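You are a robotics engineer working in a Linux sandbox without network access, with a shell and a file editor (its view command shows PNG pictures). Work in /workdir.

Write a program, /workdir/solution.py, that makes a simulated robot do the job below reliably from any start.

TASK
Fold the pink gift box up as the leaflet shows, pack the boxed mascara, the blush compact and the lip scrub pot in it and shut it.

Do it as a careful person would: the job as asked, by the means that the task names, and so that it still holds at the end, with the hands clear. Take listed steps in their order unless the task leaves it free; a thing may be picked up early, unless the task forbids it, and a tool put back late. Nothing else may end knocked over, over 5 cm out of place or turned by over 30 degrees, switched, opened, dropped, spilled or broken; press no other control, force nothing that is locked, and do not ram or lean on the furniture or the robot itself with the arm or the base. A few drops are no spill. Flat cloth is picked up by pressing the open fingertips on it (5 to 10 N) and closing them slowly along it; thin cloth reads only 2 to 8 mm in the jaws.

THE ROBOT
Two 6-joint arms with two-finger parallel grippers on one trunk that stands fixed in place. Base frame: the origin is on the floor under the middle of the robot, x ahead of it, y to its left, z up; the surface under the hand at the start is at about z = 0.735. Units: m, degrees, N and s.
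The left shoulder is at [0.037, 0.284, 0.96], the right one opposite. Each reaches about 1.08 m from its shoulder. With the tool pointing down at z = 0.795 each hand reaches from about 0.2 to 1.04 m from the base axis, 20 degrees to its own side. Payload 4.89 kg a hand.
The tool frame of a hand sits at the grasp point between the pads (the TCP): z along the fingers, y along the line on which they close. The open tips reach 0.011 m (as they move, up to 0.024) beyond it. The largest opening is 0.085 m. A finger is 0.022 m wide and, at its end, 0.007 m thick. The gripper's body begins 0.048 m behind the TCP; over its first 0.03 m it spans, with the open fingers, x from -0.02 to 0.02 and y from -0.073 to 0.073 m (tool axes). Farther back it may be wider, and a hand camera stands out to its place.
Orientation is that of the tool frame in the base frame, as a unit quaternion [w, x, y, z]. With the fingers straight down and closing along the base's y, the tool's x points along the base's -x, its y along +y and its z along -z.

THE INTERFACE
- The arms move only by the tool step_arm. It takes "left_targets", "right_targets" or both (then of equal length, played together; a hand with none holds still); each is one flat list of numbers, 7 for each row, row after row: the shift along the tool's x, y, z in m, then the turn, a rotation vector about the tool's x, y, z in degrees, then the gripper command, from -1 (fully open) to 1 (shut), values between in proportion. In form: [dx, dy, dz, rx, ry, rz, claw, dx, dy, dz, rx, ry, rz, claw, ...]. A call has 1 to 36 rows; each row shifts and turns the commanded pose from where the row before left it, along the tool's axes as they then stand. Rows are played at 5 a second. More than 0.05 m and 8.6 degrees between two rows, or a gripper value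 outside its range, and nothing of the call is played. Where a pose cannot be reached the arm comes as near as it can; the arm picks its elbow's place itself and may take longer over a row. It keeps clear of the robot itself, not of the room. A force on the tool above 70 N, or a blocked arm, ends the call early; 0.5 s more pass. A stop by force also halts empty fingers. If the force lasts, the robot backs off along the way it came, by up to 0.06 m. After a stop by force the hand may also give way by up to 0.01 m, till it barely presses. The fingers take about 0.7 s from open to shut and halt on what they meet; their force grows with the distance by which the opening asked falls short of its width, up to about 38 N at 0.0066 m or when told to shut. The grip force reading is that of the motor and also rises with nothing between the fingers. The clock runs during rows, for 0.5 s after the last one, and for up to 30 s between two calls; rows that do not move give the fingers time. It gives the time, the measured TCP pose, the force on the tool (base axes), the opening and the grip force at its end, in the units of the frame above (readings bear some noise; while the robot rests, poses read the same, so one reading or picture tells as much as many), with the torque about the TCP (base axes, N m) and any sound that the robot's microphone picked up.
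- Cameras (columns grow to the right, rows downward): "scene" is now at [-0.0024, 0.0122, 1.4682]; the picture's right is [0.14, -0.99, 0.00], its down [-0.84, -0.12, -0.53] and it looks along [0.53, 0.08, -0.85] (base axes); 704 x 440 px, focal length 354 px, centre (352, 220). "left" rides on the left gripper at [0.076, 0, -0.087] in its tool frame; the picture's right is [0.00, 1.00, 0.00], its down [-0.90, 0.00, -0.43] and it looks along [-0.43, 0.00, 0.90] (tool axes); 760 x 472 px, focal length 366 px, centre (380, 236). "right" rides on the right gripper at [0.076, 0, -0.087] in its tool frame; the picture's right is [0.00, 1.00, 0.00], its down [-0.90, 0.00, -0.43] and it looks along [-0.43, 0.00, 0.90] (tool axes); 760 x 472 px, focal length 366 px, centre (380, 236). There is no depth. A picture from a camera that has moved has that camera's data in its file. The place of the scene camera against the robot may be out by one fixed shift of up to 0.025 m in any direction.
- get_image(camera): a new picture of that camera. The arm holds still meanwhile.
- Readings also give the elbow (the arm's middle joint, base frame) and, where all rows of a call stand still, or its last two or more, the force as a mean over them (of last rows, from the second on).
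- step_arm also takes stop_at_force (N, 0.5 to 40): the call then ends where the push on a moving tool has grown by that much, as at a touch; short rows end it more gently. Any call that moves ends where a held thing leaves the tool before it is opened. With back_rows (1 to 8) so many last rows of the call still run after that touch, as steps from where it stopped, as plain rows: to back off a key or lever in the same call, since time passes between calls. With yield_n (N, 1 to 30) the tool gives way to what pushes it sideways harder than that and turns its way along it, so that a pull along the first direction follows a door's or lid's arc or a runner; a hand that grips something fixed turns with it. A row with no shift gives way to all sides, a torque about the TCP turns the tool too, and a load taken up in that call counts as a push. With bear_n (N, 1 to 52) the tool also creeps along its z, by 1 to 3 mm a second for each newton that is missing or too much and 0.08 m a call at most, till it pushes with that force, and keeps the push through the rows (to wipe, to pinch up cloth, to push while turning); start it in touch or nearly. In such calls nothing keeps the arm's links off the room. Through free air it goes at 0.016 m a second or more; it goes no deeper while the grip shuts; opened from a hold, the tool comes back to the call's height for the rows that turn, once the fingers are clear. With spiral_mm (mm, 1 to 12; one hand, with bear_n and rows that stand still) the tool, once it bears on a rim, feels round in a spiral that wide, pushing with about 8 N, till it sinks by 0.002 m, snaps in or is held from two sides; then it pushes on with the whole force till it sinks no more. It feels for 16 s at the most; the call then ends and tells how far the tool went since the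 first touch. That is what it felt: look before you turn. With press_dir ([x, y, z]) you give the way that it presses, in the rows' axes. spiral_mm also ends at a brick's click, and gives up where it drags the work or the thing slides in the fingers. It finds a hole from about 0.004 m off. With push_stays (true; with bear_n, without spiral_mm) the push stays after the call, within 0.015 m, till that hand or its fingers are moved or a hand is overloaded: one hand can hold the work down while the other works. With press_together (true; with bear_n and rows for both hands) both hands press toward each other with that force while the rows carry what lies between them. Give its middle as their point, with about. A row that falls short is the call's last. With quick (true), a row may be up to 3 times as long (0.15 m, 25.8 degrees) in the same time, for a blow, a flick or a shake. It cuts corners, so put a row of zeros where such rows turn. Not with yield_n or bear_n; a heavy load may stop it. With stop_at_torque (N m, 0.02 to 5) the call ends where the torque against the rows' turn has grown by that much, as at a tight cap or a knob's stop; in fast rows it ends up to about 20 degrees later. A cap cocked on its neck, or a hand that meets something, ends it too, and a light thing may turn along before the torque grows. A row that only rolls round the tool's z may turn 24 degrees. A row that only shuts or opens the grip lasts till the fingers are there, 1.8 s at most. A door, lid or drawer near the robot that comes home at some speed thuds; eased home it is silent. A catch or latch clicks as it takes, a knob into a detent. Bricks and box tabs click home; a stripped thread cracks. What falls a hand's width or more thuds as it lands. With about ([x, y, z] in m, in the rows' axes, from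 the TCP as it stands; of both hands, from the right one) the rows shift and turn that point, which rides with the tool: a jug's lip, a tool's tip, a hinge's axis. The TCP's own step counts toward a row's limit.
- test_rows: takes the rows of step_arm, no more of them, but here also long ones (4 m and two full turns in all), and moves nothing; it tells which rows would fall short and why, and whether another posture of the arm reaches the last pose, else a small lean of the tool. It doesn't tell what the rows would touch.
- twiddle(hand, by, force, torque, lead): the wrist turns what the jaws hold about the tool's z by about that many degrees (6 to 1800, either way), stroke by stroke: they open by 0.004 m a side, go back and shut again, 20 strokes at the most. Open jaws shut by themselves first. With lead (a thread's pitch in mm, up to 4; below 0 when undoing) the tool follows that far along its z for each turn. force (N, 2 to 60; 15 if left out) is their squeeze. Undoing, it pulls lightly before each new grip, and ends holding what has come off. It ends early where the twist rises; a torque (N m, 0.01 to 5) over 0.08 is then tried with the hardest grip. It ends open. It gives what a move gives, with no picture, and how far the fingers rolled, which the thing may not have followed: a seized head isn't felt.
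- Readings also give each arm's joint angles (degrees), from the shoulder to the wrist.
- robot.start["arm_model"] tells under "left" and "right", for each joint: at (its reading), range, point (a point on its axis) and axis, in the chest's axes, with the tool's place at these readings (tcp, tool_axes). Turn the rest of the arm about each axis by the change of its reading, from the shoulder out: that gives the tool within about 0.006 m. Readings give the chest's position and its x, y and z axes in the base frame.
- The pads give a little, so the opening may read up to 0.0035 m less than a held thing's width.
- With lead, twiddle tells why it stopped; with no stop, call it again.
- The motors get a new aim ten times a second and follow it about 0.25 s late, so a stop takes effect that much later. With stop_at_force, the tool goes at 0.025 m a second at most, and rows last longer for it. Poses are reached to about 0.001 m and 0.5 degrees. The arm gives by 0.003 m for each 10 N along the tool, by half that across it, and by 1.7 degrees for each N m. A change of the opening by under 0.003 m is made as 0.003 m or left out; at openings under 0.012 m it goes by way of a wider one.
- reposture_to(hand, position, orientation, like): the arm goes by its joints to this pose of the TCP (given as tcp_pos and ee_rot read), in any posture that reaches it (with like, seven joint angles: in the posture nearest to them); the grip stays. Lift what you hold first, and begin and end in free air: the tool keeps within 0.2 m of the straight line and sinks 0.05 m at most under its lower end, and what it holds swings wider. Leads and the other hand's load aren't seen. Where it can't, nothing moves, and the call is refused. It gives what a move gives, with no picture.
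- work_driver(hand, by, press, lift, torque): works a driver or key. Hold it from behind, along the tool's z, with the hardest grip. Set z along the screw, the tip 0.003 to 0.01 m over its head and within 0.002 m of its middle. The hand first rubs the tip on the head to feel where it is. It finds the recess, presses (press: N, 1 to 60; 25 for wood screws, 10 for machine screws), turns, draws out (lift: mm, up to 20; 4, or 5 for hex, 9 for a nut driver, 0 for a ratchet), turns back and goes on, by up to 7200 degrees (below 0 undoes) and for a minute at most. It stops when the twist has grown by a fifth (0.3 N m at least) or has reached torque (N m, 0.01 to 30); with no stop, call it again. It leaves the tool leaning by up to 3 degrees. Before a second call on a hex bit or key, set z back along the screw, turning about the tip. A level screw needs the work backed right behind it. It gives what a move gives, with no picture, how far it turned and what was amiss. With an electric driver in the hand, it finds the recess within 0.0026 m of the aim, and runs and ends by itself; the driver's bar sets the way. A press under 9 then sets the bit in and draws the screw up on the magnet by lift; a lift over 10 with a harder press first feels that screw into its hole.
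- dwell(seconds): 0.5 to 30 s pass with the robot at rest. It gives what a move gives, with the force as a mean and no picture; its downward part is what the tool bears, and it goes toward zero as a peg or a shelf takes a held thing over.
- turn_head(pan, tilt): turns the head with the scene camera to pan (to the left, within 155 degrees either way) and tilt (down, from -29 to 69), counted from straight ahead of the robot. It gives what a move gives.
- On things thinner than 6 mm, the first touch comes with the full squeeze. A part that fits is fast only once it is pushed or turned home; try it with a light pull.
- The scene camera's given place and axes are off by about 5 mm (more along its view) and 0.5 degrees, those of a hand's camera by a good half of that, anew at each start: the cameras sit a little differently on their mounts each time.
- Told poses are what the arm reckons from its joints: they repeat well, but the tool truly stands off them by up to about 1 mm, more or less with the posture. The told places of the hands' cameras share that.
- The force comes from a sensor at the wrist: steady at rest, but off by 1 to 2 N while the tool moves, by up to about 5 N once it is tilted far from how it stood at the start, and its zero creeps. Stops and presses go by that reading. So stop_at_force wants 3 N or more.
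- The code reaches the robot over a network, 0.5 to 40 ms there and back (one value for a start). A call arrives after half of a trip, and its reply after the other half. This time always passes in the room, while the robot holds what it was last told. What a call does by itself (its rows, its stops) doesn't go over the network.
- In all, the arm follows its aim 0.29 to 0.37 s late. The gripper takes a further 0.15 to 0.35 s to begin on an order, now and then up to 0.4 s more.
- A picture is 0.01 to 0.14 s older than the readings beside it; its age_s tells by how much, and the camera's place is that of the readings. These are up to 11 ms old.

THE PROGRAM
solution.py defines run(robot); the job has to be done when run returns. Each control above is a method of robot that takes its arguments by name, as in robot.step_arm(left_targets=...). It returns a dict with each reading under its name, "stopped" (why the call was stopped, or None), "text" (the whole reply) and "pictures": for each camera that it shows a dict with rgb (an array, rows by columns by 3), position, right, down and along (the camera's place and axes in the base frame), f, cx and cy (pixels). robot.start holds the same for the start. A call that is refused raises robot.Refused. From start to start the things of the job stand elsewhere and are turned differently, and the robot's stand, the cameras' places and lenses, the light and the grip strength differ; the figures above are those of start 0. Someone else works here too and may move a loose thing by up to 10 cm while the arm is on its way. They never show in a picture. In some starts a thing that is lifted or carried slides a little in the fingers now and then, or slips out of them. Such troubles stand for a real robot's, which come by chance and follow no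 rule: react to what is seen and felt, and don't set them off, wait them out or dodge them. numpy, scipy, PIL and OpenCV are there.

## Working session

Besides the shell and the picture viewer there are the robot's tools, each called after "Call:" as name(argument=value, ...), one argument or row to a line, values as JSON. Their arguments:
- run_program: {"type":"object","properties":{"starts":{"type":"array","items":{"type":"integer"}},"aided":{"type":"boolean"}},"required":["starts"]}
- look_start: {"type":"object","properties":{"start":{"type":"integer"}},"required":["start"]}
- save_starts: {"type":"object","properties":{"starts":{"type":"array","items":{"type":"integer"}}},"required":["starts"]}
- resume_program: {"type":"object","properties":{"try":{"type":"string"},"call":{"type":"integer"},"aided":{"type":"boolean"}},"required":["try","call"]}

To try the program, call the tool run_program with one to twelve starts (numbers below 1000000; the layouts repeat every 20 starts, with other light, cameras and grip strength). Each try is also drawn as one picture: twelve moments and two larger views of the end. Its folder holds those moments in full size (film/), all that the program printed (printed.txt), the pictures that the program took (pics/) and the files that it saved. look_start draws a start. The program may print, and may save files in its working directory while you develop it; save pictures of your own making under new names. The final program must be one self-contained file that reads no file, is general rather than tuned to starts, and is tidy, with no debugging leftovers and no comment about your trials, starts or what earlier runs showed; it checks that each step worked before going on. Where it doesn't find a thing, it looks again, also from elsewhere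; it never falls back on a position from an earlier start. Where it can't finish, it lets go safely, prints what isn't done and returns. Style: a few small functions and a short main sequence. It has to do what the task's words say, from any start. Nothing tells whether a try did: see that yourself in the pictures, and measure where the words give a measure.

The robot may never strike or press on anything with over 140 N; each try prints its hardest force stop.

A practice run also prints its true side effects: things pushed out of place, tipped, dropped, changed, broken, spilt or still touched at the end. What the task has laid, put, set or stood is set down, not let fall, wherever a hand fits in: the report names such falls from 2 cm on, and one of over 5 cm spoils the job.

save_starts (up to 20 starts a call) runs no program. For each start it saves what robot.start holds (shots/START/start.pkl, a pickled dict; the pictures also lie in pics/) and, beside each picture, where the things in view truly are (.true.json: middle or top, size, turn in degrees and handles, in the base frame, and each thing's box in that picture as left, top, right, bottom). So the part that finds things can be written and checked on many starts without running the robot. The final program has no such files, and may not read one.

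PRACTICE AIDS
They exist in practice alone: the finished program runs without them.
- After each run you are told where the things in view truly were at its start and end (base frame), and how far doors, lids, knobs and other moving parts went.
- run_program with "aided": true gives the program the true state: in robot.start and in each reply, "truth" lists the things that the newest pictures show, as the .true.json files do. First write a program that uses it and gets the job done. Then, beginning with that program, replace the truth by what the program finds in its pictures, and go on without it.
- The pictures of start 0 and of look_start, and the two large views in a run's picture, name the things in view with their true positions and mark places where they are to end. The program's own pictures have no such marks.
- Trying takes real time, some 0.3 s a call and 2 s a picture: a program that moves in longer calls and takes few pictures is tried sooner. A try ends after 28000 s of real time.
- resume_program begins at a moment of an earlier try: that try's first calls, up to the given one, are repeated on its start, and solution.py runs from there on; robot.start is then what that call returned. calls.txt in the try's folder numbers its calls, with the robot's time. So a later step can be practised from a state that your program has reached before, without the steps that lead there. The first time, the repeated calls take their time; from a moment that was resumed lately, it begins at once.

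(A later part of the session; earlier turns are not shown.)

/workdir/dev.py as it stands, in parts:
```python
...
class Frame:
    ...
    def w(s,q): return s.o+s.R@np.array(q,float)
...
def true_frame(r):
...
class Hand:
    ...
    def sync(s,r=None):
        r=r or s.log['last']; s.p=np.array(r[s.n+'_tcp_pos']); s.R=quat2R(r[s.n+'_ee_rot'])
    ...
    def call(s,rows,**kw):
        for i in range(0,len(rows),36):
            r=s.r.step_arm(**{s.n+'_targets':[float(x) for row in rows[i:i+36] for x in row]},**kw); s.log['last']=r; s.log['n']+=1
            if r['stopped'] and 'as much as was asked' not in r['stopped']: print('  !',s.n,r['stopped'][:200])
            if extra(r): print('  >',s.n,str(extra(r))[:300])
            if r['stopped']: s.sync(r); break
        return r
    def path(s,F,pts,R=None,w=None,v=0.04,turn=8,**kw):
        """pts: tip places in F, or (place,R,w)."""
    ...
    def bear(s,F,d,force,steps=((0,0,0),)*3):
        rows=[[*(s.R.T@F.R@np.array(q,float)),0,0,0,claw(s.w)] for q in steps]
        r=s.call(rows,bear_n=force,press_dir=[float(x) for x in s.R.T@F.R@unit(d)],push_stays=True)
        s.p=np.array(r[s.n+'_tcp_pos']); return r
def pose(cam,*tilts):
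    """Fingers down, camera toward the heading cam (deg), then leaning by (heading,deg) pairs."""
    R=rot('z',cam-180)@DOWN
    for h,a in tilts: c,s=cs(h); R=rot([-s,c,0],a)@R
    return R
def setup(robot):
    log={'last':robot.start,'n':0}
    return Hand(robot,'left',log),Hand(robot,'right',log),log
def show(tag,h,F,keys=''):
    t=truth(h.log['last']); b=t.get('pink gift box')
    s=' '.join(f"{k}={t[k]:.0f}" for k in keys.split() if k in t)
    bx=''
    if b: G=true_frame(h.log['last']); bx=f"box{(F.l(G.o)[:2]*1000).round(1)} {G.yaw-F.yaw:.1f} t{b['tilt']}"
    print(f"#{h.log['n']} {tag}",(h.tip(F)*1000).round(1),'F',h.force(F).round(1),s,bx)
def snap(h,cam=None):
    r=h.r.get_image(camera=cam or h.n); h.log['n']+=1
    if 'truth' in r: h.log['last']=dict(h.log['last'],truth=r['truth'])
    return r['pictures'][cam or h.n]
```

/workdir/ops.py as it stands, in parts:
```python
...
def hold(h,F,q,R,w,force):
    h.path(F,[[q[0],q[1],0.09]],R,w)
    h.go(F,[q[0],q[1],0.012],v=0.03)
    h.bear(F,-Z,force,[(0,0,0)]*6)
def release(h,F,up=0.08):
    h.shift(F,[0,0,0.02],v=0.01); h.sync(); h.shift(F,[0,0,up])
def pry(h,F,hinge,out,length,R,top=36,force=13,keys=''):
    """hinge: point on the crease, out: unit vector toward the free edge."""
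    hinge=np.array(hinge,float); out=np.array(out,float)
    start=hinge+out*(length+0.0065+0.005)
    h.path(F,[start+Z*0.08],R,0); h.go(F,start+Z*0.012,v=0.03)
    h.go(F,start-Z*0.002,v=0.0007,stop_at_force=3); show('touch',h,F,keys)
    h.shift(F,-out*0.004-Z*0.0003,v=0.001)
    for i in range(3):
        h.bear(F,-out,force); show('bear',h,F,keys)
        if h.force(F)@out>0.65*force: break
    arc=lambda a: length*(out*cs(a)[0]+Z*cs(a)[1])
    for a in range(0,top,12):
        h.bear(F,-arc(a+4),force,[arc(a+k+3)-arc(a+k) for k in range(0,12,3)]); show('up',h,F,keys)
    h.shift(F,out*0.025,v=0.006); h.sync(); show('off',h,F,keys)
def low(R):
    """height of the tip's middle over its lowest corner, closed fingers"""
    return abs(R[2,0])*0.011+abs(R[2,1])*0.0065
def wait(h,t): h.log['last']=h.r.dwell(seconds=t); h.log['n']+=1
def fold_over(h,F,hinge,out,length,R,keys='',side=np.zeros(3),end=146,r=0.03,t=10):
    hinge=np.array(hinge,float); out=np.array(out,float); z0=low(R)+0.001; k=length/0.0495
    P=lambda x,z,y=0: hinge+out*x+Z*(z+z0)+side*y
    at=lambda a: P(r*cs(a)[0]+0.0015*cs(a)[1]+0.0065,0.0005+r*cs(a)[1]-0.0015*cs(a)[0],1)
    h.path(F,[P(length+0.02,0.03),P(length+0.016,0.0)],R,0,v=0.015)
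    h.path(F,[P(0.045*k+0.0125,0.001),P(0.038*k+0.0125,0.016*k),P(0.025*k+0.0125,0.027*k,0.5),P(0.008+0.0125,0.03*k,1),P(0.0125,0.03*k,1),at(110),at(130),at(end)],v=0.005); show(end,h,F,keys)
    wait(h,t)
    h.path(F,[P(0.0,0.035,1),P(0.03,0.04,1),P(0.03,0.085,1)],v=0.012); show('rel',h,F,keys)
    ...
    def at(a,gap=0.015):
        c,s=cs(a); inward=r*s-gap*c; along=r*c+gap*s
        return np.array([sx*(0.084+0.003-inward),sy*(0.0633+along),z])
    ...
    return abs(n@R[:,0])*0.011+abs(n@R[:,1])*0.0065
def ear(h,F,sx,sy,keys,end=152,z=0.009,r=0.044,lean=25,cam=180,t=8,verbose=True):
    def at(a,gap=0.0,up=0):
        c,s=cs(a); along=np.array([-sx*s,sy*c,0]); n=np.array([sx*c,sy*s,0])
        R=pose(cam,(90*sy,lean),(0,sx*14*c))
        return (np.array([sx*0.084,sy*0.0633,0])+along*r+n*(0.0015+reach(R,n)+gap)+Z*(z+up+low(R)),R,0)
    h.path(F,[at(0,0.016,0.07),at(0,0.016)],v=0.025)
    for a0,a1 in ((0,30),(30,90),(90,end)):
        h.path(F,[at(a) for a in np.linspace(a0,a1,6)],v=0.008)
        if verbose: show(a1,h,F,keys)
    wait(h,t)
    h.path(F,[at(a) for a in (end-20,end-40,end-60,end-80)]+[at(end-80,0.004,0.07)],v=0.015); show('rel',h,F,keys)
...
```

View /workdir/v/tops.png

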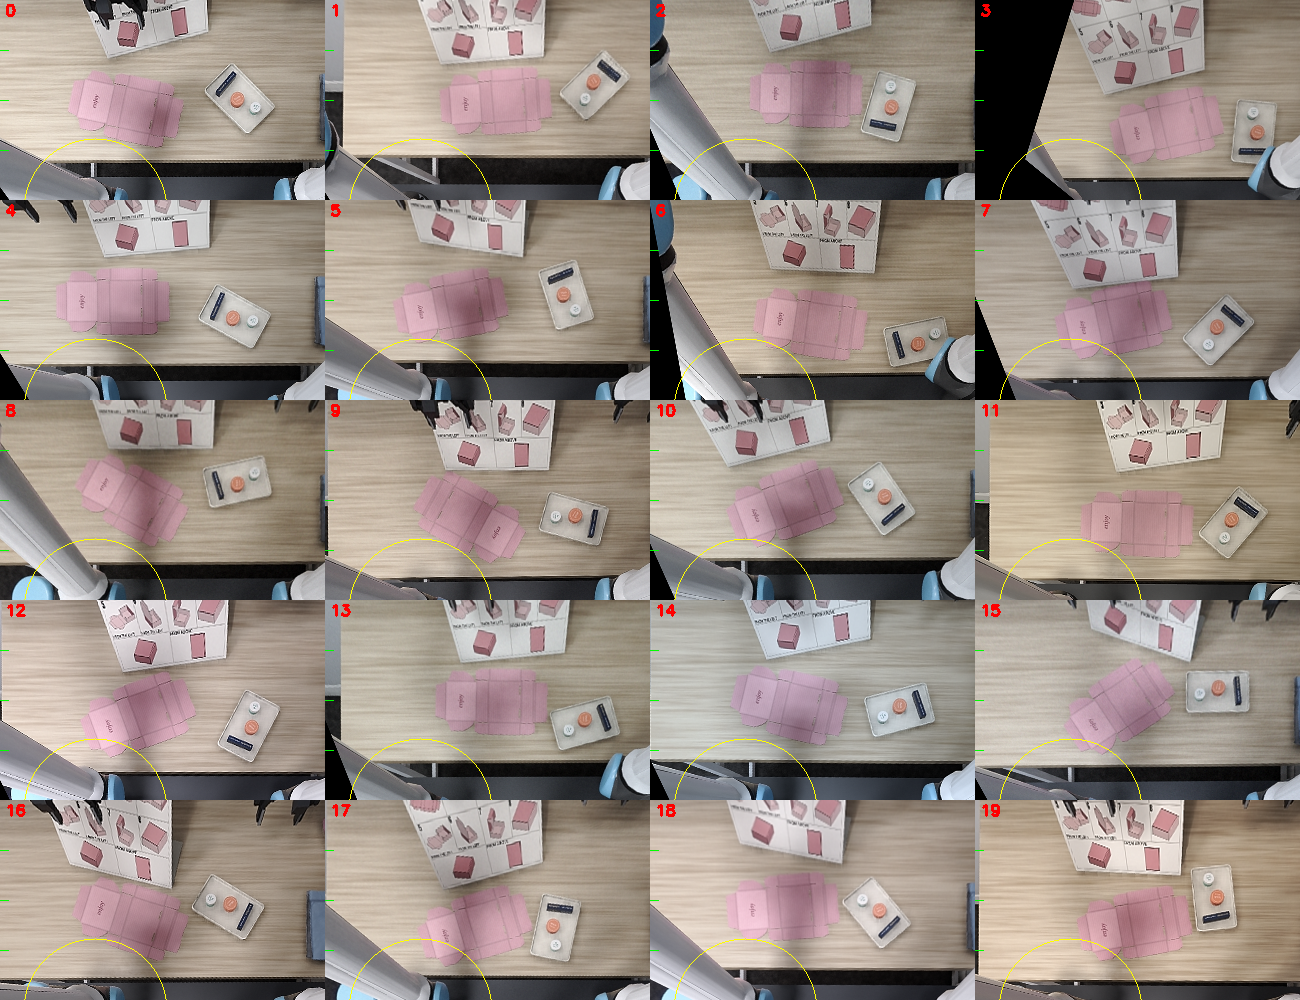

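```bash
cd /workdir
python - <<'EOF'
import re
s=open('ops.py').read()
s=s.replace("R=pose(cam,(90*sy,lean),(0,sx*14*c))","R=pose(180 if sy<0 else 270-sx*(90-a),(90*sy,25 if sy<0 else 6),(0,sx*14*c))")
s=s.replace("def ear(h,F,sx,sy,keys,end=152,z=0.009,r=0.044,lean=25,cam=180,t=8,verbose=True):","def ear(h,F,sx,sy,keys,end=152,z=0.009,r=0.044,t=4,verbose=False):")
s=s.replace("end=146,r=0.03,t=10","end=146,r=0.03,t=4")
s=s.replace("""    h.path(F,[at(0,0.016,0.07),at(0,0.016)],v=0.025)
    for a0""","""    h.path(F,[(np.array([0,0.03*sy,0.11]),pose(-90),0),at(0,0.016,0.08),at(0,0.016)],v=0.025)
    for a0""")
s=s.replace("def pry(h,F,hinge,out,length,R,top=36,force=13,keys=''):","def pry(h,F,hinge,out,length,R,top=48,force=13,keys='',show=lambda *a:None):")
s=s.replace("h.sync(); show('off',h,F,keys)","h.sync(); globals()['show']('off',h,F,keys)")
open('ops.py','w').write(s)
s=open('dev.py').read()
s=s.replace("            if r['stopped']: s.sync(r); break","            if 'out of reach' in r['text']: raise RuntimeError('reach')\n            if r['stopped']: s.sync(r); break")
open('dev.py','w').write(s)
EOF
cat > solution.py <<'EOF'
import sys; sys.path.insert(0,'/workdir')
from ops import *
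def run(robot):
    L,R,log=setup(robot); F=true_frame(robot.start)
    A='LS RS LFE RFE LBE RBE FW WT IW BW'
    now=lambda: true_frame(log['last'])
    RR=pose(-90,(-90,22)); RL=pose(90,(90,22))
    hold(L,F,[0,0.02],RL,0,35); snap(L); show('hold',L,F)
    for sx,k in((-1,'LS'),(1,'RS')):
        out=np.array([sx,0,0.]); 
        pry(R,now(),[sx*0.084,0.01,0],out,0.0495,RR,keys=k)
        fold_over(R,now(),[sx*0.084,0.0,0],out,0.0495,RR,k,side=np.array([0,-0.03,0]))
    release(L,F); hold(L,now(),[0,0.2],pose(180,(90,25),(0,8)),0,25); snap(R,'scene')
    for sx,sy,k in((1,-1,'RS RFE'),(-1,-1,'LS LFE'),(-1,1,'LS LBE'),(1,1,'RS RBE')):
        ear(R,now(),sx,sy,k)
    R.path(now(),[([0,0,0.12],pose(-90),0),([0,-0.15,0.1],pose(180),0)]); release(L,F)
    hold(L,now(),[0,0.035],pose(180,(90,30)),0,35); snap(R,'scene'); show('held',L,F,A)
    pry(R,now(),[0,-0.119,0],[0,-1,0],0.052,pose(180),keys='FW WT IW',show=show)
EOF
```

```text
(no output)
```

Call:
run_program(
  starts=[19],
  aided=true,
)

```text
start 19: the program ran to its end; ended at 192 s after 81 calls; force stops 0; side effects: gift is still touched; picture: runs/019_start19/film.png
truly, at the start (base frame, m): pink gift box middle [0.432, 0.113, 0.736], turned 10.0 degrees; boxed mascara middle [0.445, -0.16, 0.749], turned 102.0 degrees; pink gift box inside top [0.431, 0.114, 0.738], turned 10.0 degrees; blush compact middle [0.522, -0.163, 0.748], turned 85.0 degrees; lip scrub pot middle [0.593, -0.129, 0.749], turned 106.0 degrees; gift box leaflet middle [0.724, 0.186, 0.868], turned -92.0 degrees; pink gift box right back ear middle [0.522, 0.221, 0.736], turned to 0.0 degrees (shut 90.0, open 0.0); pink gift box right side middle [0.539, 0.132, 0.736], turned to -0.0 degrees (shut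 90.0, open 0.0); pink gift box back wall middle [0.415, 0.202, 0.736], turned to -0.0 degrees (shut 90.0, open 0.0); pink gift box right lid wing middle [0.496, 0.308, 0.736], turned to 0.0 degrees (shut 90.0, open 0.0); spares tray middle [0.523, -0.151, 0.743], turned 97.0 degrees; pink gift box lid middle [0.4, 0.287, 0.736], turned to -0.0 degrees (shut 90.0, open 0.0); pink gift box right front ear middle [0.555, 0.041, 0.736], turned to -0.0 degrees (shut 90.0, open 0.0); pink gift box front wall middle [0.448, 0.023, 0.736], turned to -0.0 degrees (shut 90.0, open 0.0); pink gift box wall top middle [0.453, -0.005, 0.736], turned to -0.0 degrees (shut 90.0, open 0.0); pink gift box inner wall middle [0.458, -0.032, 0.736], turned to 0.0 degrees (shut 90.0, open 0.0)
truly, at the end (base frame, m): pink gift box middle [0.434, 0.113, 0.736], turned 10.0 degrees; boxed mascara middle [0.445, -0.16, 0.749], turned 102.0 degrees; pink gift box inside top [0.433, 0.115, 0.738], turned 10.0 degrees; blush compact middle [0.522, -0.163, 0.748], turned 85.0 degrees; lip scrub pot middle [0.593, -0.129, 0.749], turned 106.0 degrees; pink gift box back wall middle [0.417, 0.203, 0.736], turned to 0.0 degrees (shut 90.0, open 0.0); pink gift box wall top middle [0.455, -0.004, 0.737], turned to -0.0 degrees (shut 90.0, open 0.0); pink gift box front wall middle [0.45, 0.024, 0.737], turned to 0.0 degrees (shut 90.0, open 0.0); pink gift box inner wall middle [0.46, -0.031, 0.737], turned to -0.0 degrees (shut 90.0, open 0.0); pink gift box left back ear middle [0.353, 0.166, 0.771], turned to 83.9 degrees (shut 90.0, open 0.0); pink gift box right back ear middle [0.491, 0.192, 0.771], turned to 82.9 degrees (shut 90.0, open 0.0); pink gift box right front ear middle [0.514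, 0.06, 0.772], turned to 83.4 degrees (shut 90.0, open 0.0); pink gift box left front ear middle [0.378, 0.036, 0.771], turned to 84.0 degrees (shut 90.0, open 0.0); pink gift box left side middle [0.34, 0.096, 0.759], turned to 63.7 degrees (shut 90.0, open 0.0); pink gift box right side middle [0.527, 0.131, 0.758], turned to 63.1 degrees (shut 90.0, open 0.0); pink gift box lid middle [0.402, 0.288, 0.737], turned to -0.0 degrees (shut 90.0, open 0.0)
truly, parts that move: pink gift box right back ear turns from 90 (shut) to 0 (open) degrees: 0 at the start, -3 to 143.9 on the way, 82.9 at the end; pink gift box right side turns from 90 (shut) to 0 (open) degrees: -0 at the start, -0 to 136 on the way, 63.1 at the end; pink gift box back wall turns from 90 (shut) to 0 (open) degrees: -0 at the start, -0 to -0 on the way, 0 at the end; pink gift box right lid wing turns from 90 (shut) to 0 (open) degrees: 0 at the start, 0 to 0.1 on the way, 0.1 at the end; pink gift box lid turns from 90 (shut) to 0 (open) degrees: -0 at the start, -0 to -0 on the way, -0 at the end; pink gift box right front ear turns from 90 (shut) to 0 (open) degrees: -0 at the start, -3.1 to 144.8 on the way, 83.4 at the end; pink gift box front wall turns from 90 (shut) to 0 (open) degrees: -0 at the start, -0 to -0 on the way, 0 at the end; pink gift box wall top turns from 90 (shut) to 0 (open) degrees: -0 at the start, -0 to -0 on the way, -0 at the end
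#4 hold [ 0.1 20.1  6.3] F [-5.9  0.8 32.7]  box[0. 0.] -0.0 t0
#14 off [-136.9   10.8   39.9] F [ 1.1  0.6 -0.6] LS=21 box[3.4 0.3] 0.4 t0
#16 146 [-67.9 -30.2  25.9] F [-4.9  1.1  4.1] LS=137 box[ 0.1 -0. ] 0.0 t0
#18 rel [-114.3  -30.9   89.9] F [ 1.2  0.2 -1.3] LS=79 box[ 0.2 -0.1] 0.1 t0
#28 off [138.3  11.2  38.9] F [ 1.4  1.1 -1. ] RS=22 box[-0.8  0.1] -0.2 t0
#30 146 [ 68.4 -30.4  26.9] F [6.5 3.5 3. ] RS=135 box[-0.1 -0. ] -0.0 t0
#32 rel [114.3 -30.7  90.6] F [ 1.   0.9 -1.3] RS=78 box[-0.1 -0. ] -0.0 t0
#44 rel [ 47.1 -91.8  83.8] F [ 2.   0.9 -1.8] RS=73 RFE=83 box[-0. -0.] -0.0 t0
#50 rel [-47.  -91.7  83.2] F [ 1.8  0.4 -1. ] LS=73 LFE=84 box[0.  0.1] 0.0 t0
#56 rel [-46.3  91.4  80.6] F [ 0.1 -0.7  0.2] LS=64 LBE=84 box[0.3 0. ] 0.0 t0
#62 rel [47.3 92.2 80.8] F [0.1 0.2 1. ] RS=63 RBE=83 box[0. 0.] 0.0 t0
#69 held [ 1.8 35.5  3.2] F [-3.9  1.1 33.8] LS=64 RS=63 LFE=84 RFE=83 LBE=84 RBE=83 FW=0 WT=-0 IW=-0 BW=0 box[1.8 0.5] 0.3 t0
#72 touch [   0.6 -183.2   10.7] F [ 0.5 -0.2 -0.2] FW=0 WT=-0 IW=-0 box[ 0.1 -0. ] -0.1 t0
#74 bear [   1.6 -169.8    9.6] F [ 0.5 -0.2 -0.3] FW=0 WT=-0 IW=-0 box[ 0.3 -0.1] -0.2 t0
#75 bear [   0.9 -159.1    9.8] F [ 0.8 -0.4 -0.2] FW=0 WT=-0 IW=-0 box[ 0.3 -0.1] -0.2 t0
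#76 bear [   1.5 -149.    10.3] F [ 1.  -0.3 -0.1] FW=0 WT=-0 IW=-0 box[ 0.3 -0.1] -0.2 t0
#77 up [   0.9 -135.4   19.5] F [ 0.6 -0.1 -0.2] FW=0 WT=-0 IW=-0 box[ 0.3 -0.1] -0.2 t0
#78 up [   0.8 -119.3   26.3] F [ 0.9 -0.6 -0.3] FW=0 WT=-0 IW=-0 box[ 0.3 -0.1] -0.2 t0
#79 up [   1.1 -102.    29.8] F [-0.1 -0.5  0.4] FW=0 WT=-0 IW=-0 box[ 0.3 -0.1] -0.2 t0
#80 up [  0.8 -84.1  29.4] F [ 0.2 -0.9 -0.8] FW=0 WT=-0 IW=-0 box[ 0.3 -0.1] -0.2 t0
#81 off [   1.6 -109.4   29.2] F [ 0.3  0.1 -0.1] FW=0 WT=-0 IW=-0 box[ 0.3 -0.1] -0.2 t0
```

```bash
cd /workdir; python - <<'EOF'
s=open('ops.py').read()
s=s.replace("+Z*(z+up+low(R)),R,0)","+Z*(z+up+low(R)+drop*np.clip((end-a)/(end-50),0,1)),R,0)")
s=s.replace("end=152,z=0.009,r=0.044,t=4,verbose=False)","end=154,z=0.006,r=0.044,t=5,verbose=False,drop=0.010)")
s=s.replace("((0,30),(30,90),(90,end))","((0,30),(30,60),(60,90),(90,120),(120,end))").replace("np.linspace(a0,a1,6)","np.linspace(a0,a1,4)")
s=s.replace("25 if sy<0 else 6","25 if sy<0 else 10")
open('ops.py','w').write(s)
EOF
cat > solution.py <<'EOF'
import sys; sys.path.insert(0,'/workdir')
from ops import *
def run(robot):
    L,R,log=setup(robot); snap(R,'scene'); F=true_frame(log['last'])
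    A='LS RS LFE RFE LBE RBE FW WT IW BW'
    now=lambda: true_frame(log['last'])
    for sx,sy,k in((1,-1,'RS RFE'),(-1,-1,'LS LFE'),(-1,1,'LS LBE'),(1,1,'RS RBE')):
        ear(R,now(),sx,sy,k,verbose=sx>0)
    R.path(now(),[([0,0,0.12],pose(-90),0),([0,-0.15,0.1],pose(180),0)]); release(L,F)
    hold(L,now(),[0,0.035],pose(180,(90,30)),0,8); L.bear(F,-Z,8,[(0,0.003,0)]*10); show('drag',L,F,A); L.bear(F,-Z,35); snap(R,'scene'); show('held',L,F,A)
    pry(R,now(),[0,-0.119,0],[0,-1,0],0.052,pose(180),keys='FW WT IW',show=show)
EOF
sed -n 36,40p runs/019_start19/calls.txt
```

```text
36 78.2 s step_arm
37 80.0 s step_arm
38 80.0 s get_image
39 85.0 s step_arm
40 87.0 s step_arm
```

Call:
resume_program(
  try="019_start19",
  call=37,
  aided=true,
)

```text
start 19: the program crashed; ended at 133 s after 18 calls; force stops 0; side effects: gift lid is still touched; picture: runs/020_start19/film.png
truly, at the start (base frame, m): pink gift box middle [0.432, 0.113, 0.736], turned 10.0 degrees; boxed mascara middle [0.445, -0.16, 0.749], turned 102.0 degrees; pink gift box inside top [0.431, 0.114, 0.738], turned 10.0 degrees; blush compact middle [0.522, -0.163, 0.748], turned 85.0 degrees; lip scrub pot middle [0.593, -0.129, 0.749], turned 106.0 degrees; gift box leaflet middle [0.724, 0.186, 0.868], turned -92.0 degrees; pink gift box right back ear middle [0.522, 0.221, 0.736], turned to 0.0 degrees (shut 90.0, open 0.0); pink gift box right side middle [0.539, 0.132, 0.736], turned to -0.0 degrees (shut 90.0, open 0.0); pink gift box back wall middle [0.415, 0.202, 0.736], turned to -0.0 degrees (shut 90.0, open 0.0); pink gift box right lid wing middle [0.496, 0.308, 0.736], turned to 0.0 degrees (shut 90.0, open 0.0); spares tray middle [0.523, -0.151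, 0.743], turned 97.0 degrees; pink gift box lid middle [0.4, 0.287, 0.736], turned to -0.0 degrees (shut 90.0, open 0.0); pink gift box right front ear middle [0.555, 0.041, 0.736], turned to -0.0 degrees (shut 90.0, open 0.0); pink gift box front wall middle [0.448, 0.023, 0.736], turned to -0.0 degrees (shut 90.0, open 0.0); pink gift box wall top middle [0.453, -0.005, 0.736], turned to -0.0 degrees (shut 90.0, open 0.0); pink gift box inner wall middle [0.458, -0.032, 0.736], turned to 0.0 degrees (shut 90.0, open 0.0)
truly, at the end (base frame, m): pink gift box middle [0.433, 0.114, 0.737], turned 11.0 degrees; boxed mascara middle [0.445, -0.16, 0.749], turned 102.0 degrees; pink gift box inside top [0.433, 0.115, 0.738], turned 11.0 degrees; blush compact middle [0.522, -0.163, 0.748], turned 85.0 degrees; lip scrub pot middle [0.593, -0.129, 0.749], turned 106.0 degrees; pink gift box lid middle [0.401, 0.288, 0.736], turned to 0.0 degrees (shut 90.0, open 0.0); pink gift box left back ear middle [0.328, 0.186, 0.76], turned to -0.8 degrees (shut 90.0, open 0.0); pink gift box lid flap middle [0.386, 0.368, 0.736], turned to 0.1 degrees (shut 90.0, open 0.0); pink gift box left lid wing middle [0.304, 0.273, 0.736], turned to 0.0 degrees (shut 90.0, open 0.0); pink gift box right lid wing middle [0.496, 0.309, 0.736], turned to 0.1 degrees (shut 90.0, open 0.0); pink gift box left side middle [0.345, 0.097, 0.761], turned to 76.9 degrees (shut 90.0, open 0.0); pink gift box back wall middle [0.417, 0.203, 0.736], turned to -0.0 degrees (shut 90.0, open 0.0); pink gift box right back ear middle [0.506, 0.219, 0.76], turned to -1.1 degrees (shut 90.0, open 0.0); pink gift box left front ear middle [0.385, 0.039, 0.767], turned to 87.7 degrees (shut 90.0, open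 0.0); pink gift box right side middle [0.522, 0.13, 0.76], turned to 75.5 degrees (shut 90.0, open 0.0); pink gift box front wall middle [0.45, 0.024, 0.737], turned to 0.0 degrees (shut 90.0, open 0.0)
truly, parts that move: pink gift box right back ear turns from 90 (shut) to 0 (open) degrees: 0 at the start, -3 to 0.1 on the way, -1.1 at the end; pink gift box right side turns from 90 (shut) to 0 (open) degrees: -0 at the start, -0 to 136 on the way, 75.5 at the end; pink gift box back wall turns from 90 (shut) to 0 (open) degrees: -0 at the start, -0 to -0 on the way, -0 at the end; pink gift box right lid wing turns from 90 (shut) to 0 (open) degrees: 0 at the start, 0 to 0.1 on the way, 0.1 at the end; pink gift box lid turns from 90 (shut) to 0 (open) degrees: -0 at the start, -0 to -0 on the way, 0 at the end; pink gift box right front ear turns from 90 (shut) to 0 (open) degrees: -0 at the start, -3.1 to 149.3 on the way, 87 at the end; pink gift box front wall turns from 90 (shut) to 0 (open) degrees: -0 at the start, -0 to -0 on the way, 0 at the end; pink gift box wall top turns from 90 (shut) to 0 (open) degrees: -0 at the start, -0 to -0 on the way, -0 at the end
#3 30 [  73.3 -108.2   20.6] F [ 2.9  1.9 -1.6] RS=86 RFE=31 box[-0. -0.] -0.0 t0
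#4 60 [ 51.6 -95.9  18.6] F [ 2.   0.9 -0.9] RS=86 RFE=60 box[-0. -0.] -0.0 t0
#5 90 [ 39.6 -70.9  15.4] F [ 2.1 -0.1 -0.3] RS=86 RFE=91 box[-0. -0.] -0.0 t0
#6 120 [ 39.3 -52.1  13.7] F [-0.1  0.2 -0.6] RS=83 RFE=116 box[-0. -0.] -0.0 t0
#7 154 [ 52.7 -30.   11.6] F [ 0.4  0.4 -0.1] RS=76 RFE=149 box[-0. -0.] -0.0 t0
#9 rel [ 45.4 -88.9  87. ] F [ 1.5  1.4 -1.4] RS=76 RFE=87 box[-0. -0.] -0.0 t0
#17 rel [-45.7 -89.2  87.3] F [ 1.6  1.  -1.3] LS=77 LFE=88 box[0.  0.1] 0.0 t0
  > right ['right hand out of reach, approached as far as the arm can: row 28 (row 28: the arm would meet the other arm; short by 0.019 m and 0.0 degrees)']
Traceback (most recent call last):
  File "solution.py", line 8, in run
    ear(R,now(),sx,sy,k,verbose=sx>0)
    ~~~^^^^^^^^^^^^^^^^^^^^^^^^^^^^^^
  File "/workdir/ops.py", line 51, in ear
    h.path(F,[(np.array([0,0.03*sy,0.11]),pose(-90),0),at(0,0.016,0.08),at(0,0.016)],v=0.025)
    ~~~~~~^^^^^^^^^^^^^^^^^^^^^^^^^^^^^^^^^^^^^^^^^^^^^^^^^^^^^^^^^^^^^^^^^^^^^^^^^^^^^^^^^^^
  File "/workdir/dev.py", line 58, in path
    return s.call(rows,**kw)
           ~~~~~~^^^^^^^^^^^
  File "/workdir/dev.py", line 42, in call
    if 'out of reach' in r['text']: raise RuntimeError('reach')
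                                    ^^^^^^^^^^^^^^^^^^^^^^^^^^^
RuntimeError: reach
```

```bash
cd /workdir; cat > solution.py <<'EOF'
import sys; sys.path.insert(0,'/workdir')
from ops import *
def run(robot):
    L,R,log=setup(robot); snap(R,'scene'); F=true_frame(log['last'])
    A='LS RS LFE RFE LBE RBE FW WT IW BW'
    now=lambda: true_frame(log['last'])
    release(L,F); hold(L,now(),[0,0.225],pose(180,(90,36),(0,8)),0,25); snap(R,'scene')
    for sx,sy,k in((-1,1,'LS LBE'),(1,1,'RS RBE')):
        ear(R,now(),sx,sy,k,verbose=sx>0)
    R.path(now(),[([0,0,0.12],pose(-90),0),([0,-0.15,0.1],pose(180),0)]); release(L,F)
    hold(L,now(),[0,0.035],pose(180,(90,30)),0,8); L.bear(F,-Z,8,[(0,0.003,0)]*10); show('drag',L,F,A); L.bear(F,-Z,35); snap(R,'scene'); show('held',L,F,A)
    pry(R,now(),[0,-0.119,0],[0,-1,0],0.052,pose(180),keys='FW WT IW',show=show)
EOF
tail -3 runs/020_start19/calls.txt
```

```text
53 123.8 s dwell
54 126.6 s step_arm
55 132.8 s step_arm
```

Call:
resume_program(
  try="020_start19",
  call=54,
  aided=true,
)

```text
start 19: the program crashed; ended at 139 s after 8 calls; force stops 0; side effects: gift lid is still touched; picture: runs/021_start19/film.png
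truly, at the start (base frame, m): pink gift box middle [0.432, 0.113, 0.736], turned 10.0 degrees; boxed mascara middle [0.445, -0.16, 0.749], turned 102.0 degrees; pink gift box inside top [0.431, 0.114, 0.738], turned 10.0 degrees; blush compact middle [0.522, -0.163, 0.748], turned 85.0 degrees; lip scrub pot middle [0.593, -0.129, 0.749], turned 106.0 degrees; gift box leaflet middle [0.724, 0.186, 0.868], turned -92.0 degrees; pink gift box right back ear middle [0.522, 0.221, 0.736], turned to 0.0 degrees (shut 90.0, open 0.0); pink gift box right side middle [0.539, 0.132, 0.736], turned to -0.0 degrees (shut 90.0, open 0.0); pink gift box back wall middle [0.415, 0.202, 0.736], turned to -0.0 degrees (shut 90.0, open 0.0); pink gift box right lid wing middle [0.496, 0.308, 0.736], turned to 0.0 degrees (shut 90.0, open 0.0); spares tray middle [0.523, -0.151, 0.743], turned 97.0 degrees; pink gift box lid middle [0.4, 0.287, 0.736], turned to -0.0 degrees (shut 90.0, open 0.0); pink gift box right front ear middle [0.555, 0.041, 0.736], turned to -0.0 degrees (shut 90.0, open 0.0); pink gift box front wall middle [0.448, 0.023, 0.736], turned to -0.0 degrees (shut 90.0, open 0.0); pink gift box wall top middle [0.453, -0.005, 0.736], turned to -0.0 degrees (shut 90.0, open 0.0); pink gift box inner wall middle [0.458, -0.032, 0.736], turned to 0.0 degrees (shut 90.0, open 0.0)
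truly, at the end (base frame, m): pink gift box middle [0.433, 0.114, 0.737], turned 11.0 degrees; boxed mascara middle [0.445, -0.16, 0.749], turned 102.0 degrees; pink gift box inside top [0.433, 0.115, 0.738], turned 11.0 degrees; pink gift box lid flap middle [0.386, 0.368, 0.736], turned to 0.1 degrees (shut 90.0, open 0.0); pink gift box lid middle [0.401, 0.288, 0.736], turned to -0.0 degrees (shut 90.0, open 0.0); pink gift box left back ear middle [0.328, 0.186, 0.76], turned to -0.8 degrees (shut 90.0, open 0.0); pink gift box left lid wing middle [0.304, 0.273, 0.736], turned to 0.0 degrees (shut 90.0, open 0.0); pink gift box right lid wing middle [0.497, 0.309, 0.736], turned to 0.1 degrees (shut 90.0, open 0.0); pink gift box left side middle [0.345, 0.097, 0.761], turned to 76.9 degrees (shut 90.0, open 0.0); pink gift box back wall middle [0.417, 0.203, 0.737], turned to -0.0 degrees (shut 90.0, open 0.0); pink gift box right back ear middle [0.506, 0.219, 0.76], turned to -1.1 degrees (shut 90.0, open 0.0); pink gift box left front ear middle [0.385, 0.039, 0.767], turned to 87.7 degrees (shut 90.0, open 0.0); pink gift box right side middle [0.522, 0.13, 0.76], turned to 75.5 degrees (shut 90.0, open 0.0); pink gift box front wall middle [0.45, 0.024, 0.737], turned to 0.0 degrees (shut 90.0, open 0.0); pink gift box right front ear middle [0.506, 0.061, 0.768], turned to 87.0 degrees (shut 90.0, open 0.0); pink gift box wall top middle [0.455, -0.004, 0.737], turned to -0.0 degrees (shut 90.0, open 0.0)
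truly, parts that move: pink gift box right back ear turns from 90 (shut) to 0 (open) degrees: 0 at the start, -1.1 to 0 on the way, -1.1 at the end; pink gift box right side turns from 90 (shut) to 0 (open) degrees: -0 at the start, -0 to 85.9 on the way, 75.5 at the end; pink gift box back wall turns from 90 (shut) to 0 (open) degrees: -0 at the start, -0 to -0 on the way, -0 at the end; pink gift box right lid wing turns from 90 (shut) to 0 (open) degrees: 0 at the start, 0 to 0.1 on the way, 0.1 at the end; pink gift box lid turns from 90 (shut) to 0 (open) degrees: -0 at the start, -0 to -0 on the way, -0 at the end; pink gift box right front ear turns from 90 (shut) to 0 (open) degrees: -0 at the start, -1.1 to 149.3 on the way, 87 at the end; pink gift box front wall turns from 90 (shut) to 0 (open) degrees: -0 at the start, -0 to -0 on the way, 0 at the end; pink gift box wall top turns from 90 (shut) to 0 (open) degrees: -0 at the start, -0 to -0 on the way, -0 at the end
  > right ['right hand out of reach, approached as far as the arm can: row 26 (row 26: the arm would meet the other arm; short by 0.005 m and 0.0 degrees)']
Traceback (most recent call last):
  File "solution.py", line 9, in run
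    ear(R,now(),sx,sy,k,verbose=sx>0)
    ~~~^^^^^^^^^^^^^^^^^^^^^^^^^^^^^^
  File "/workdir/ops.py", line 51, in ear
    h.path(F,[(np.array([0,0.03*sy,0.11]),pose(-90),0),at(0,0.016,0.08),at(0,0.016)],v=0.025)
    ~~~~~~^^^^^^^^^^^^^^^^^^^^^^^^^^^^^^^^^^^^^^^^^^^^^^^^^^^^^^^^^^^^^^^^^^^^^^^^^^^^^^^^^^^
  File "/workdir/dev.py", line 58, in path
    return s.call(rows,**kw)
           ~~~~~~^^^^^^^^^^^
  File "/workdir/dev.py", line 42, in call
    if 'out of reach' in r['text']: raise RuntimeError('reach')
                                    ^^^^^^^^^^^^^^^^^^^^^^^^^^^
RuntimeError: reach
```

```bash
cd /workdir; cat > reachmap.py <<'EOF'
from ops import *
def minx(robot,L,R,cfg,y0,yaw=0,x0=0.56):
    F=Frame((x0,y0),yaw); kw={}
    for h,(q,Rq) in zip((L,R),cfg):
        Rw=F.R@Rq; p=F.w(q)-Rw[:,2]*0.0235; rv=np.degrees(Rot.from_matrix(h.R.T@Rw).as_rotvec())
        mid=h.p+[0,0,0]
        rows=[[0,0,0,*rv,-1],[*(Rw.T@(p-h.p)),0,0,0,-1]]+[[*(Rw.T@[-0.01,0,0]),0,0,0,-1]]*30
        kw[h.n+'_targets']=[float(x) for r in rows for x in r]
    t=robot.test_rows(**kw)['text']
    ms=[(int(m.group(1)),m.group(2)) for m in re.finditer(r'row (\d+): ([^;)]*)',t) if int(m.group(1))>1]
    if not ms: return 'ok' if 'short' not in t else t[:150]
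    n,why=min(ms); return f"{x0-0.01*(n-3):.2f}"+('b' if 'body' in why else 'o' if 'other' in why else '?')
EOF
cat > solution.py <<'EOF'
import sys; sys.path.insert(0,'/workdir')
from reachmap import *
def run(robot):
    L,R,log=setup(robot)
    RR=pose(-90,(-90,22)); RL=pose(90,(90,22)); Llid=([0,0.225,0.005],pose(180,(90,30),(0,8)))
    C={'near side':(([0,0.02,0.005],RL),([-0.15,0.01,0.005],RR)),
       'near fear':(([0,0.02,0.005],RL),([-0.115,-0.107,0.01],pose(180,(-90,25),(0,-14)))),
       'near bear14':(Llid,([-0.115,0.107,0.01],pose(-1,(90,10),(0,-14)))),
       'near bear14,0':(Llid,([-0.115,0.107,0.01],pose(-1,(0,-14)))),
       'near bear0':(Llid,([-0.115,0.107,0.01],pose(-90,(90,10)))),
       'near wing':(([0,0.21,0.005],RL),([-0.135,0.19,0.005],RR)),
       'far wing':(([0,0.21,0.005],RL),([0.135,0.19,0.005],RR)),
       'flap':(([0,0.295,0.005],pose(180)),([0,0.15,0.005],pose(180,(-90,30)))),
       'plough':(([0,0.08,0.03],pose(90,(90,40))),([0,-0.063,0.052],RR)),
       'L bear':(([-0.115,0.107,0.01],pose(180,(90,25),(0,-14))),([0,-0.02,0.005],RR)),
       }
    for yaw in (0,-15):
      print('yaw',yaw,'box y = 0,0.05,...0.3')
      for k,c in C.items(): print(f'{k:14}',*[minx(robot,L,R,c,y,yaw) for y in np.arange(0,0.31,0.05)])
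EOF
```

```text
(no output)
```

Call:
run_program(
  starts=[19],
  aided=true,
)

```text
start 19: the program ran to its end; ended at 2 s after 140 calls; force stops 0; side effects: none; picture: runs/022_start19/film.png
truly, at the start (base frame, m): pink gift box middle [0.432, 0.113, 0.736], turned 10.0 degrees; boxed mascara middle [0.445, -0.16, 0.749], turned 102.0 degrees; pink gift box inside top [0.431, 0.114, 0.738], turned 10.0 degrees; blush compact middle [0.522, -0.163, 0.748], turned 85.0 degrees; lip scrub pot middle [0.593, -0.129, 0.749], turned 106.0 degrees; gift box leaflet middle [0.724, 0.186, 0.868], turned -92.0 degrees; pink gift box right back ear middle [0.522, 0.221, 0.736], turned to 0.0 degrees (shut 90.0, open 0.0); pink gift box right side middle [0.539, 0.132, 0.736], turned to -0.0 degrees (shut 90.0, open 0.0); pink gift box back wall middle [0.415, 0.202, 0.736], turned to -0.0 degrees (shut 90.0, open 0.0); pink gift box right lid wing middle [0.496, 0.308, 0.736], turned to 0.0 degrees (shut 90.0, open 0.0); spares tray middle [0.523, -0.151, 0.743], turned 97.0 degrees; pink gift box lid middle [0.4, 0.287, 0.736], turned to -0.0 degrees (shut 90.0, open 0.0); pink gift box right front ear middle [0.555, 0.041, 0.736], turned to -0.0 degrees (shut 90.0, open 0.0); pink gift box front wall middle [0.448, 0.023, 0.736], turned to -0.0 degrees (shut 90.0, open 0.0); pink gift box wall top middle [0.453, -0.005, 0.736], turned to -0.0 degrees (shut 90.0, open 0.0); pink gift box inner wall middle [0.458, -0.032, 0.736], turned to 0.0 degrees (shut 90.0, open 0.0)
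truly, at the end (base frame, m): pink gift box middle [0.432, 0.113, 0.736], turned 10.0 degrees; boxed mascara middle [0.445, -0.16, 0.749], turned 102.0 degrees; pink gift box inside top [0.431, 0.114, 0.738], turned 10.0 degrees; blush compact middle [0.522, -0.163, 0.748], turned 85.0 degrees; lip scrub pot middle [0.593, -0.129, 0.749], turned 106.0 degrees; gift box leaflet middle [0.724, 0.186, 0.868], turned -92.0 degrees; pink gift box right back ear middle [0.522, 0.221, 0.736], turned to 0.0 degrees (shut 90.0, open 0.0); pink gift box right side middle [0.539, 0.132, 0.736], turned to -0.0 degrees (shut 90.0, open 0.0); pink gift box back wall middle [0.415, 0.202, 0.736], turned to -0.0 degrees (shut 90.0, open 0.0); pink gift box right lid wing middle [0.496, 0.308, 0.736], turned to 0.0 degrees (shut 90.0, open 0.0); spares tray middle [0.523, -0.151, 0.743], turned 97.0 degrees; pink gift box lid middle [0.4, 0.287, 0.736], turned to -0.0 degrees (shut 90.0, open 0.0); pink gift box right front ear middle [0.555, 0.041, 0.736], turned to -0.0 degrees (shut 90.0, open 0.0); pink gift box front wall middle [0.448, 0.023, 0.736], turned to -0.0 degrees (shut 90.0, open 0.0); pink gift box wall top middle [0.453, -0.005, 0.736], turned to -0.0 degrees (shut 90.0, open 0.0); pink gift box inner wall middle [0.458, -0.032, 0.736], turned to 0.0 degrees (shut 90.0, open 0.0)
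truly, parts that move: pink gift box right back ear turns from 90 (shut) to 0 (open) degrees: 0 at the start, 0 to 0 on the way, 0 at the end; pink gift box right side turns from 90 (shut) to 0 (open) degrees: -0 at the start, -0 to -0 on the way, -0 at the end; pink gift box back wall turns from 90 (shut) to 0 (open) degrees: -0 at the start, -0 to -0 on the way, -0 at the end; pink gift box right lid wing turns from 90 (shut) to 0 (open) degrees: 0 at the start, 0 to 0 on the way, 0 at the end; pink gift box lid turns from 90 (shut) to 0 (open) degrees: -0 at the start, -0 to -0 on the way, -0 at the end; pink gift box right front ear turns from 90 (shut) to 0 (open) degrees: -0 at the start, -0 to -0 on the way, -0 at the end; pink gift box front wall turns from 90 (shut) to 0 (open) degrees: -0 at the start, -0 to -0 on the way, -0 at the end; pink gift box wall top turns from 90 (shut) to 0 (open) degrees: -0 at the start, -0 to -0 on the way, -0 at the end
yaw 0 box y = 0,0.05,...0.3
near side      0.39b 0.39b 0.39b 0.39b 0.39b 0.39b 0.39b
near fear      0.43b 0.34b 0.31b 0.31b 0.32b 0.33b 0.34b
near bear14    0.31b 0.39o 0.43o 0.46o 0.49o 0.52o 0.57?
near bear14,0  0.31b 0.31b 0.40o ok 0.47o 0.50o 0.52o
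near bear0     0.35b 0.35b 0.37o 0.40o 0.43o ok 0.57?
near wing      0.38b 0.38b 0.38b 0.38o 0.41o 0.44o 0.46o
far wing       0.32b 0.33b 0.34b 0.33b 0.57? 0.57? 0.57?
flap           0.31b 0.33b 0.34b 0.34b 0.33b 0.31b ok
plough         0.29b 0.32b 0.33b 0.34b 0.33b 0.31b 0.28b
L bear         0.43b 0.47b 0.50b 0.51b 0.52b 0.51b 0.49b
yaw -15 box y = 0,0.05,...0.3
near side      0.39b 0.39b 0.39b 0.39b 0.39b 0.39b 0.40o
near fear      0.38b 0.36b 0.36b 0.36b 0.36b 0.36b 0.36b
near bear14    0.32o 0.36o 0.39o 0.43o ok 0.57? 0.57?
near bear14,0  0.29b 0.34o 0.39o 0.42o 0.45o 0.48o 0.57?
near bear0     0.31b 0.31b 0.33o 0.36o 0.39o 0.57? 0.57?
near wing      0.33b 0.33b 0.33b 0.36o 0.39o 0.41o 0.57?
far wing       ok ok ok ok 0.57? 0.57? 0.57?
flap           ok ok ok ok ok 0.27o 0.30o
plough         ok ok ok ok ok ok ok
L bear         0.41b 0.43b 0.45b 0.45b 0.45b 0.43b 0.41b
```

```bash
cd /workdir
python - <<'EOF'
s=open('ops.py').read()
s=s.replace("R=pose(180 if sy<0 else 270-sx*(90-a),(90*sy,25 if sy<0 else 10),(0,sx*14*c))","R=pose(180 if sy<0 else 270-sx*(90-a),(90*sy,25 if sy<0 else 9*s),(0,sx*min(0,14*c)))")
open('ops.py','w').write(s)
s=open('solution.py').read()
EOF
cat > solution.py <<'EOF'
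import sys; sys.path.insert(0,'/workdir')
from ops import *
def run(robot):
    L,R,log=setup(robot); snap(R,'scene'); F=true_frame(log['last'])
    A='LS RS LFE RFE LBE RBE FW WT IW BW'
    now=lambda: true_frame(log['last'])
    for sx,sy,k in((-1,1,'LS LBE'),(1,1,'RS RBE')):
        ear(R,now(),sx,sy,k,verbose=sx>0)
    R.path(now(),[([0,0,0.12],pose(-90),0),([0,-0.15,0.1],pose(180),0)]); release(L,F)
    hold(L,now(),[0,0.035],pose(180,(90,30)),0,8); L.bear(F,-Z,8,[(0,0.003,0)]*10); show('drag',L,F,A); L.bear(F,-Z,35); snap(R,'scene'); show('held',L,F,A)
    pry(R,now(),[0,-0.119,0],[0,-1,0],0.052,pose(180),keys='FW WT IW',show=show)
EOF
```

```text
(no output)
```

Call:
resume_program(
  try="020_start19",
  call=54,
  aided=true,
)

```text
start 19: the program ran to its end; ended at 209 s after 37 calls; force stops 0; side effects: gift is still touched; picture: runs/023_start19/film.png
truly, at the start (base frame, m): pink gift box middle [0.432, 0.113, 0.736], turned 10.0 degrees; boxed mascara middle [0.445, -0.16, 0.749], turned 102.0 degrees; pink gift box inside top [0.431, 0.114, 0.738], turned 10.0 degrees; blush compact middle [0.522, -0.163, 0.748], turned 85.0 degrees; lip scrub pot middle [0.593, -0.129, 0.749], turned 106.0 degrees; gift box leaflet middle [0.724, 0.186, 0.868], turned -92.0 degrees; pink gift box right back ear middle [0.522, 0.221, 0.736], turned to 0.0 degrees (shut 90.0, open 0.0); pink gift box right side middle [0.539, 0.132, 0.736], turned to -0.0 degrees (shut 90.0, open 0.0); pink gift box back wall middle [0.415, 0.202, 0.736], turned to -0.0 degrees (shut 90.0, open 0.0); pink gift box right lid wing middle [0.496, 0.308, 0.736], turned to 0.0 degrees (shut 90.0, open 0.0); spares tray middle [0.523, -0.151, 0.743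], turned 97.0 degrees; pink gift box lid middle [0.4, 0.287, 0.736], turned to -0.0 degrees (shut 90.0, open 0.0); pink gift box right front ear middle [0.555, 0.041, 0.736], turned to -0.0 degrees (shut 90.0, open 0.0); pink gift box front wall middle [0.448, 0.023, 0.736], turned to -0.0 degrees (shut 90.0, open 0.0); pink gift box wall top middle [0.453, -0.005, 0.736], turned to -0.0 degrees (shut 90.0, open 0.0); pink gift box inner wall middle [0.458, -0.032, 0.736], turned to 0.0 degrees (shut 90.0, open 0.0)
truly, at the end (base frame, m): pink gift box middle [0.429, 0.141, 0.736], turned 10.0 degrees; boxed mascara middle [0.445, -0.16, 0.749], turned 102.0 degrees; pink gift box inside top [0.429, 0.143, 0.738], turned 10.0 degrees; blush compact middle [0.522, -0.163, 0.748], turned 85.0 degrees; lip scrub pot middle [0.593, -0.129, 0.749], turned 106.0 degrees; pink gift box back wall middle [0.413, 0.231, 0.736], turned to 0.0 degrees (shut 90.0, open 0.0); pink gift box inner wall middle [0.456, -0.002, 0.745], turned to 10.6 degrees (shut 90.0, open 0.0); pink gift box left back ear middle [0.355, 0.193, 0.768], turned to 88.2 degrees (shut 90.0, open 0.0); pink gift box right back ear middle [0.484, 0.217, 0.769], turned to 87.9 degrees (shut 90.0, open 0.0); pink gift box wall top middle [0.451, 0.024, 0.737], turned to 6.0 degrees (shut 90.0, open 0.0); pink gift box left side middle [0.34, 0.125, 0.76], turned to 73.9 degrees (shut 90.0, open 0.0); pink gift box front wall middle [0.446, 0.052, 0.737], turned to 0.3 degrees (shut 90.0, open 0.0); pink gift box right side middle [0.521, 0.158, 0.76], turned to 69.5 degrees (shut 90.0, open 0.0); pink gift box lid middle [0.397, 0.316, 0.736], turned to -0.0 degrees (shut 90.0, open 0.0); pink gift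 box left front ear middle [0.38, 0.067, 0.768], turned to 87.6 degrees (shut 90.0, open 0.0); pink gift box right front ear middle [0.505, 0.09, 0.77], turned to 86.9 degrees (shut 90.0, open 0.0)
truly, parts that move: pink gift box right back ear turns from 90 (shut) to 0 (open) degrees: 0 at the start, -1.1 to 152.2 on the way, 87.9 at the end; pink gift box right side turns from 90 (shut) to 0 (open) degrees: -0 at the start, -0 to 87.6 on the way, 69.5 at the end; pink gift box back wall turns from 90 (shut) to 0 (open) degrees: -0 at the start, -0 to -0 on the way, 0 at the end; pink gift box right lid wing turns from 90 (shut) to 0 (open) degrees: 0 at the start, 0 to 0.1 on the way, 0.1 at the end; pink gift box lid turns from 90 (shut) to 0 (open) degrees: -0 at the start, -0 to -0 on the way, -0 at the end; pink gift box right front ear turns from 90 (shut) to 0 (open) degrees: -0 at the start, -0 to 87 on the way, 86.9 at the end; pink gift box front wall turns from 90 (shut) to 0 (open) degrees: -0 at the start, -0 to 0.9 on the way, 0.3 at the end; pink gift box wall top turns from 90 (shut) to 0 (open) degrees: -0 at the start, -0 to 21.6 on the way, 6 at the end
#9 rel [-45.8  91.1  85.3] F [ 0.1 -0.3 -0.1] LS=74 LBE=88 box[0.2 0. ] -0.0 t0
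#11 30 [ 74.2 107.2  15.9] F [1.3 0.3 0.2] RS=88 RBE=30 box[0. 0.] 0.0 t0
#12 60 [53.2 96.4 16.1] F [1.  0.4 0.4] RS=85 RBE=60 box[0. 0.] 0.0 t0
#13 90 [40.7 75.2 13. ] F [-0.3 -0.6  0. ] RS=85 RBE=90 box[0. 0.] 0.0 t0
#14 120 [40.5 52.1 11. ] F [-0.5 -0.8  1.3] RS=80 RBE=119 box[0. 0.] 0.0 t0
#15 154 [54.7 29.   7.8] F [-0.9 -0.8  1. ] RS=72 RBE=152 box[0. 0.] 0.0 t0
#17 rel [47.6 91.  85.2] F [ 0.2 -0.4  0. ] RS=70 RBE=88 box[0. 0.] 0.0 t0
#24 drag [ 1.2 63.4  4.3] F [-0.1 -4.2  8.7] LS=74 RS=70 LFE=88 RFE=87 LBE=88 RBE=88 FW=0 WT=0 IW=0 BW=0 box[ 1.  26.6] -0.1 t0
#26 held [ 1.2 63.3  3.3] F [-2.7 -2.8 32.4] LS=74 RS=70 LFE=88 RFE=87 LBE=88 RBE=88 FW=0 WT=0 IW=0 BW=0 box[ 1.  26.6] -0.1 t0
#29 touch [  -0.7 -182.5    0.6] F [ 0.9  0.4 -0.5] FW=0 WT=0 IW=0 box[0.  0.2] -0.1 t0
#31 bear [  -0.7 -174.6    0.5] F [ 0.4 -5.8  2.4] FW=-0 WT=-0 IW=0 box[0.  0.2] -0.1 t0
#32 bear [  -0.3 -173.7    0.7] F [ -0.5 -10.9   3.1] FW=-0 WT=-0 IW=0 box[0.2 0.5] -0.0 t0
#33 up [  -0.2 -172.2   10.1] F [ -0.5 -11.4   0.4] FW=1 WT=5 IW=5 box[0.3 0.8] -0.0 t0
#34 up [  -0.  -168.7   21.2] F [  1.7 -12.9   2.3] FW=1 WT=11 IW=11 box[0.3 1.2] -0.1 t0
#35 up [  -0.2 -162.8   30.8] F [ -1.6 -11.4   4.2] FW=-0 WT=20 IW=17 box[0.4 1.5] -0.0 t0
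#36 up [  -0.2 -153.6   40.2] F [-0.5 -8.9  6.5] FW=-0 WT=22 IW=31 box[0.4 1.5] -0.0 t0
#37 off [  -0.3 -176.2   38.1] F [ 0.1  0.3 -0.1] FW=0 WT=6 IW=11 box[0.4 1.5] -0.0 t0
```

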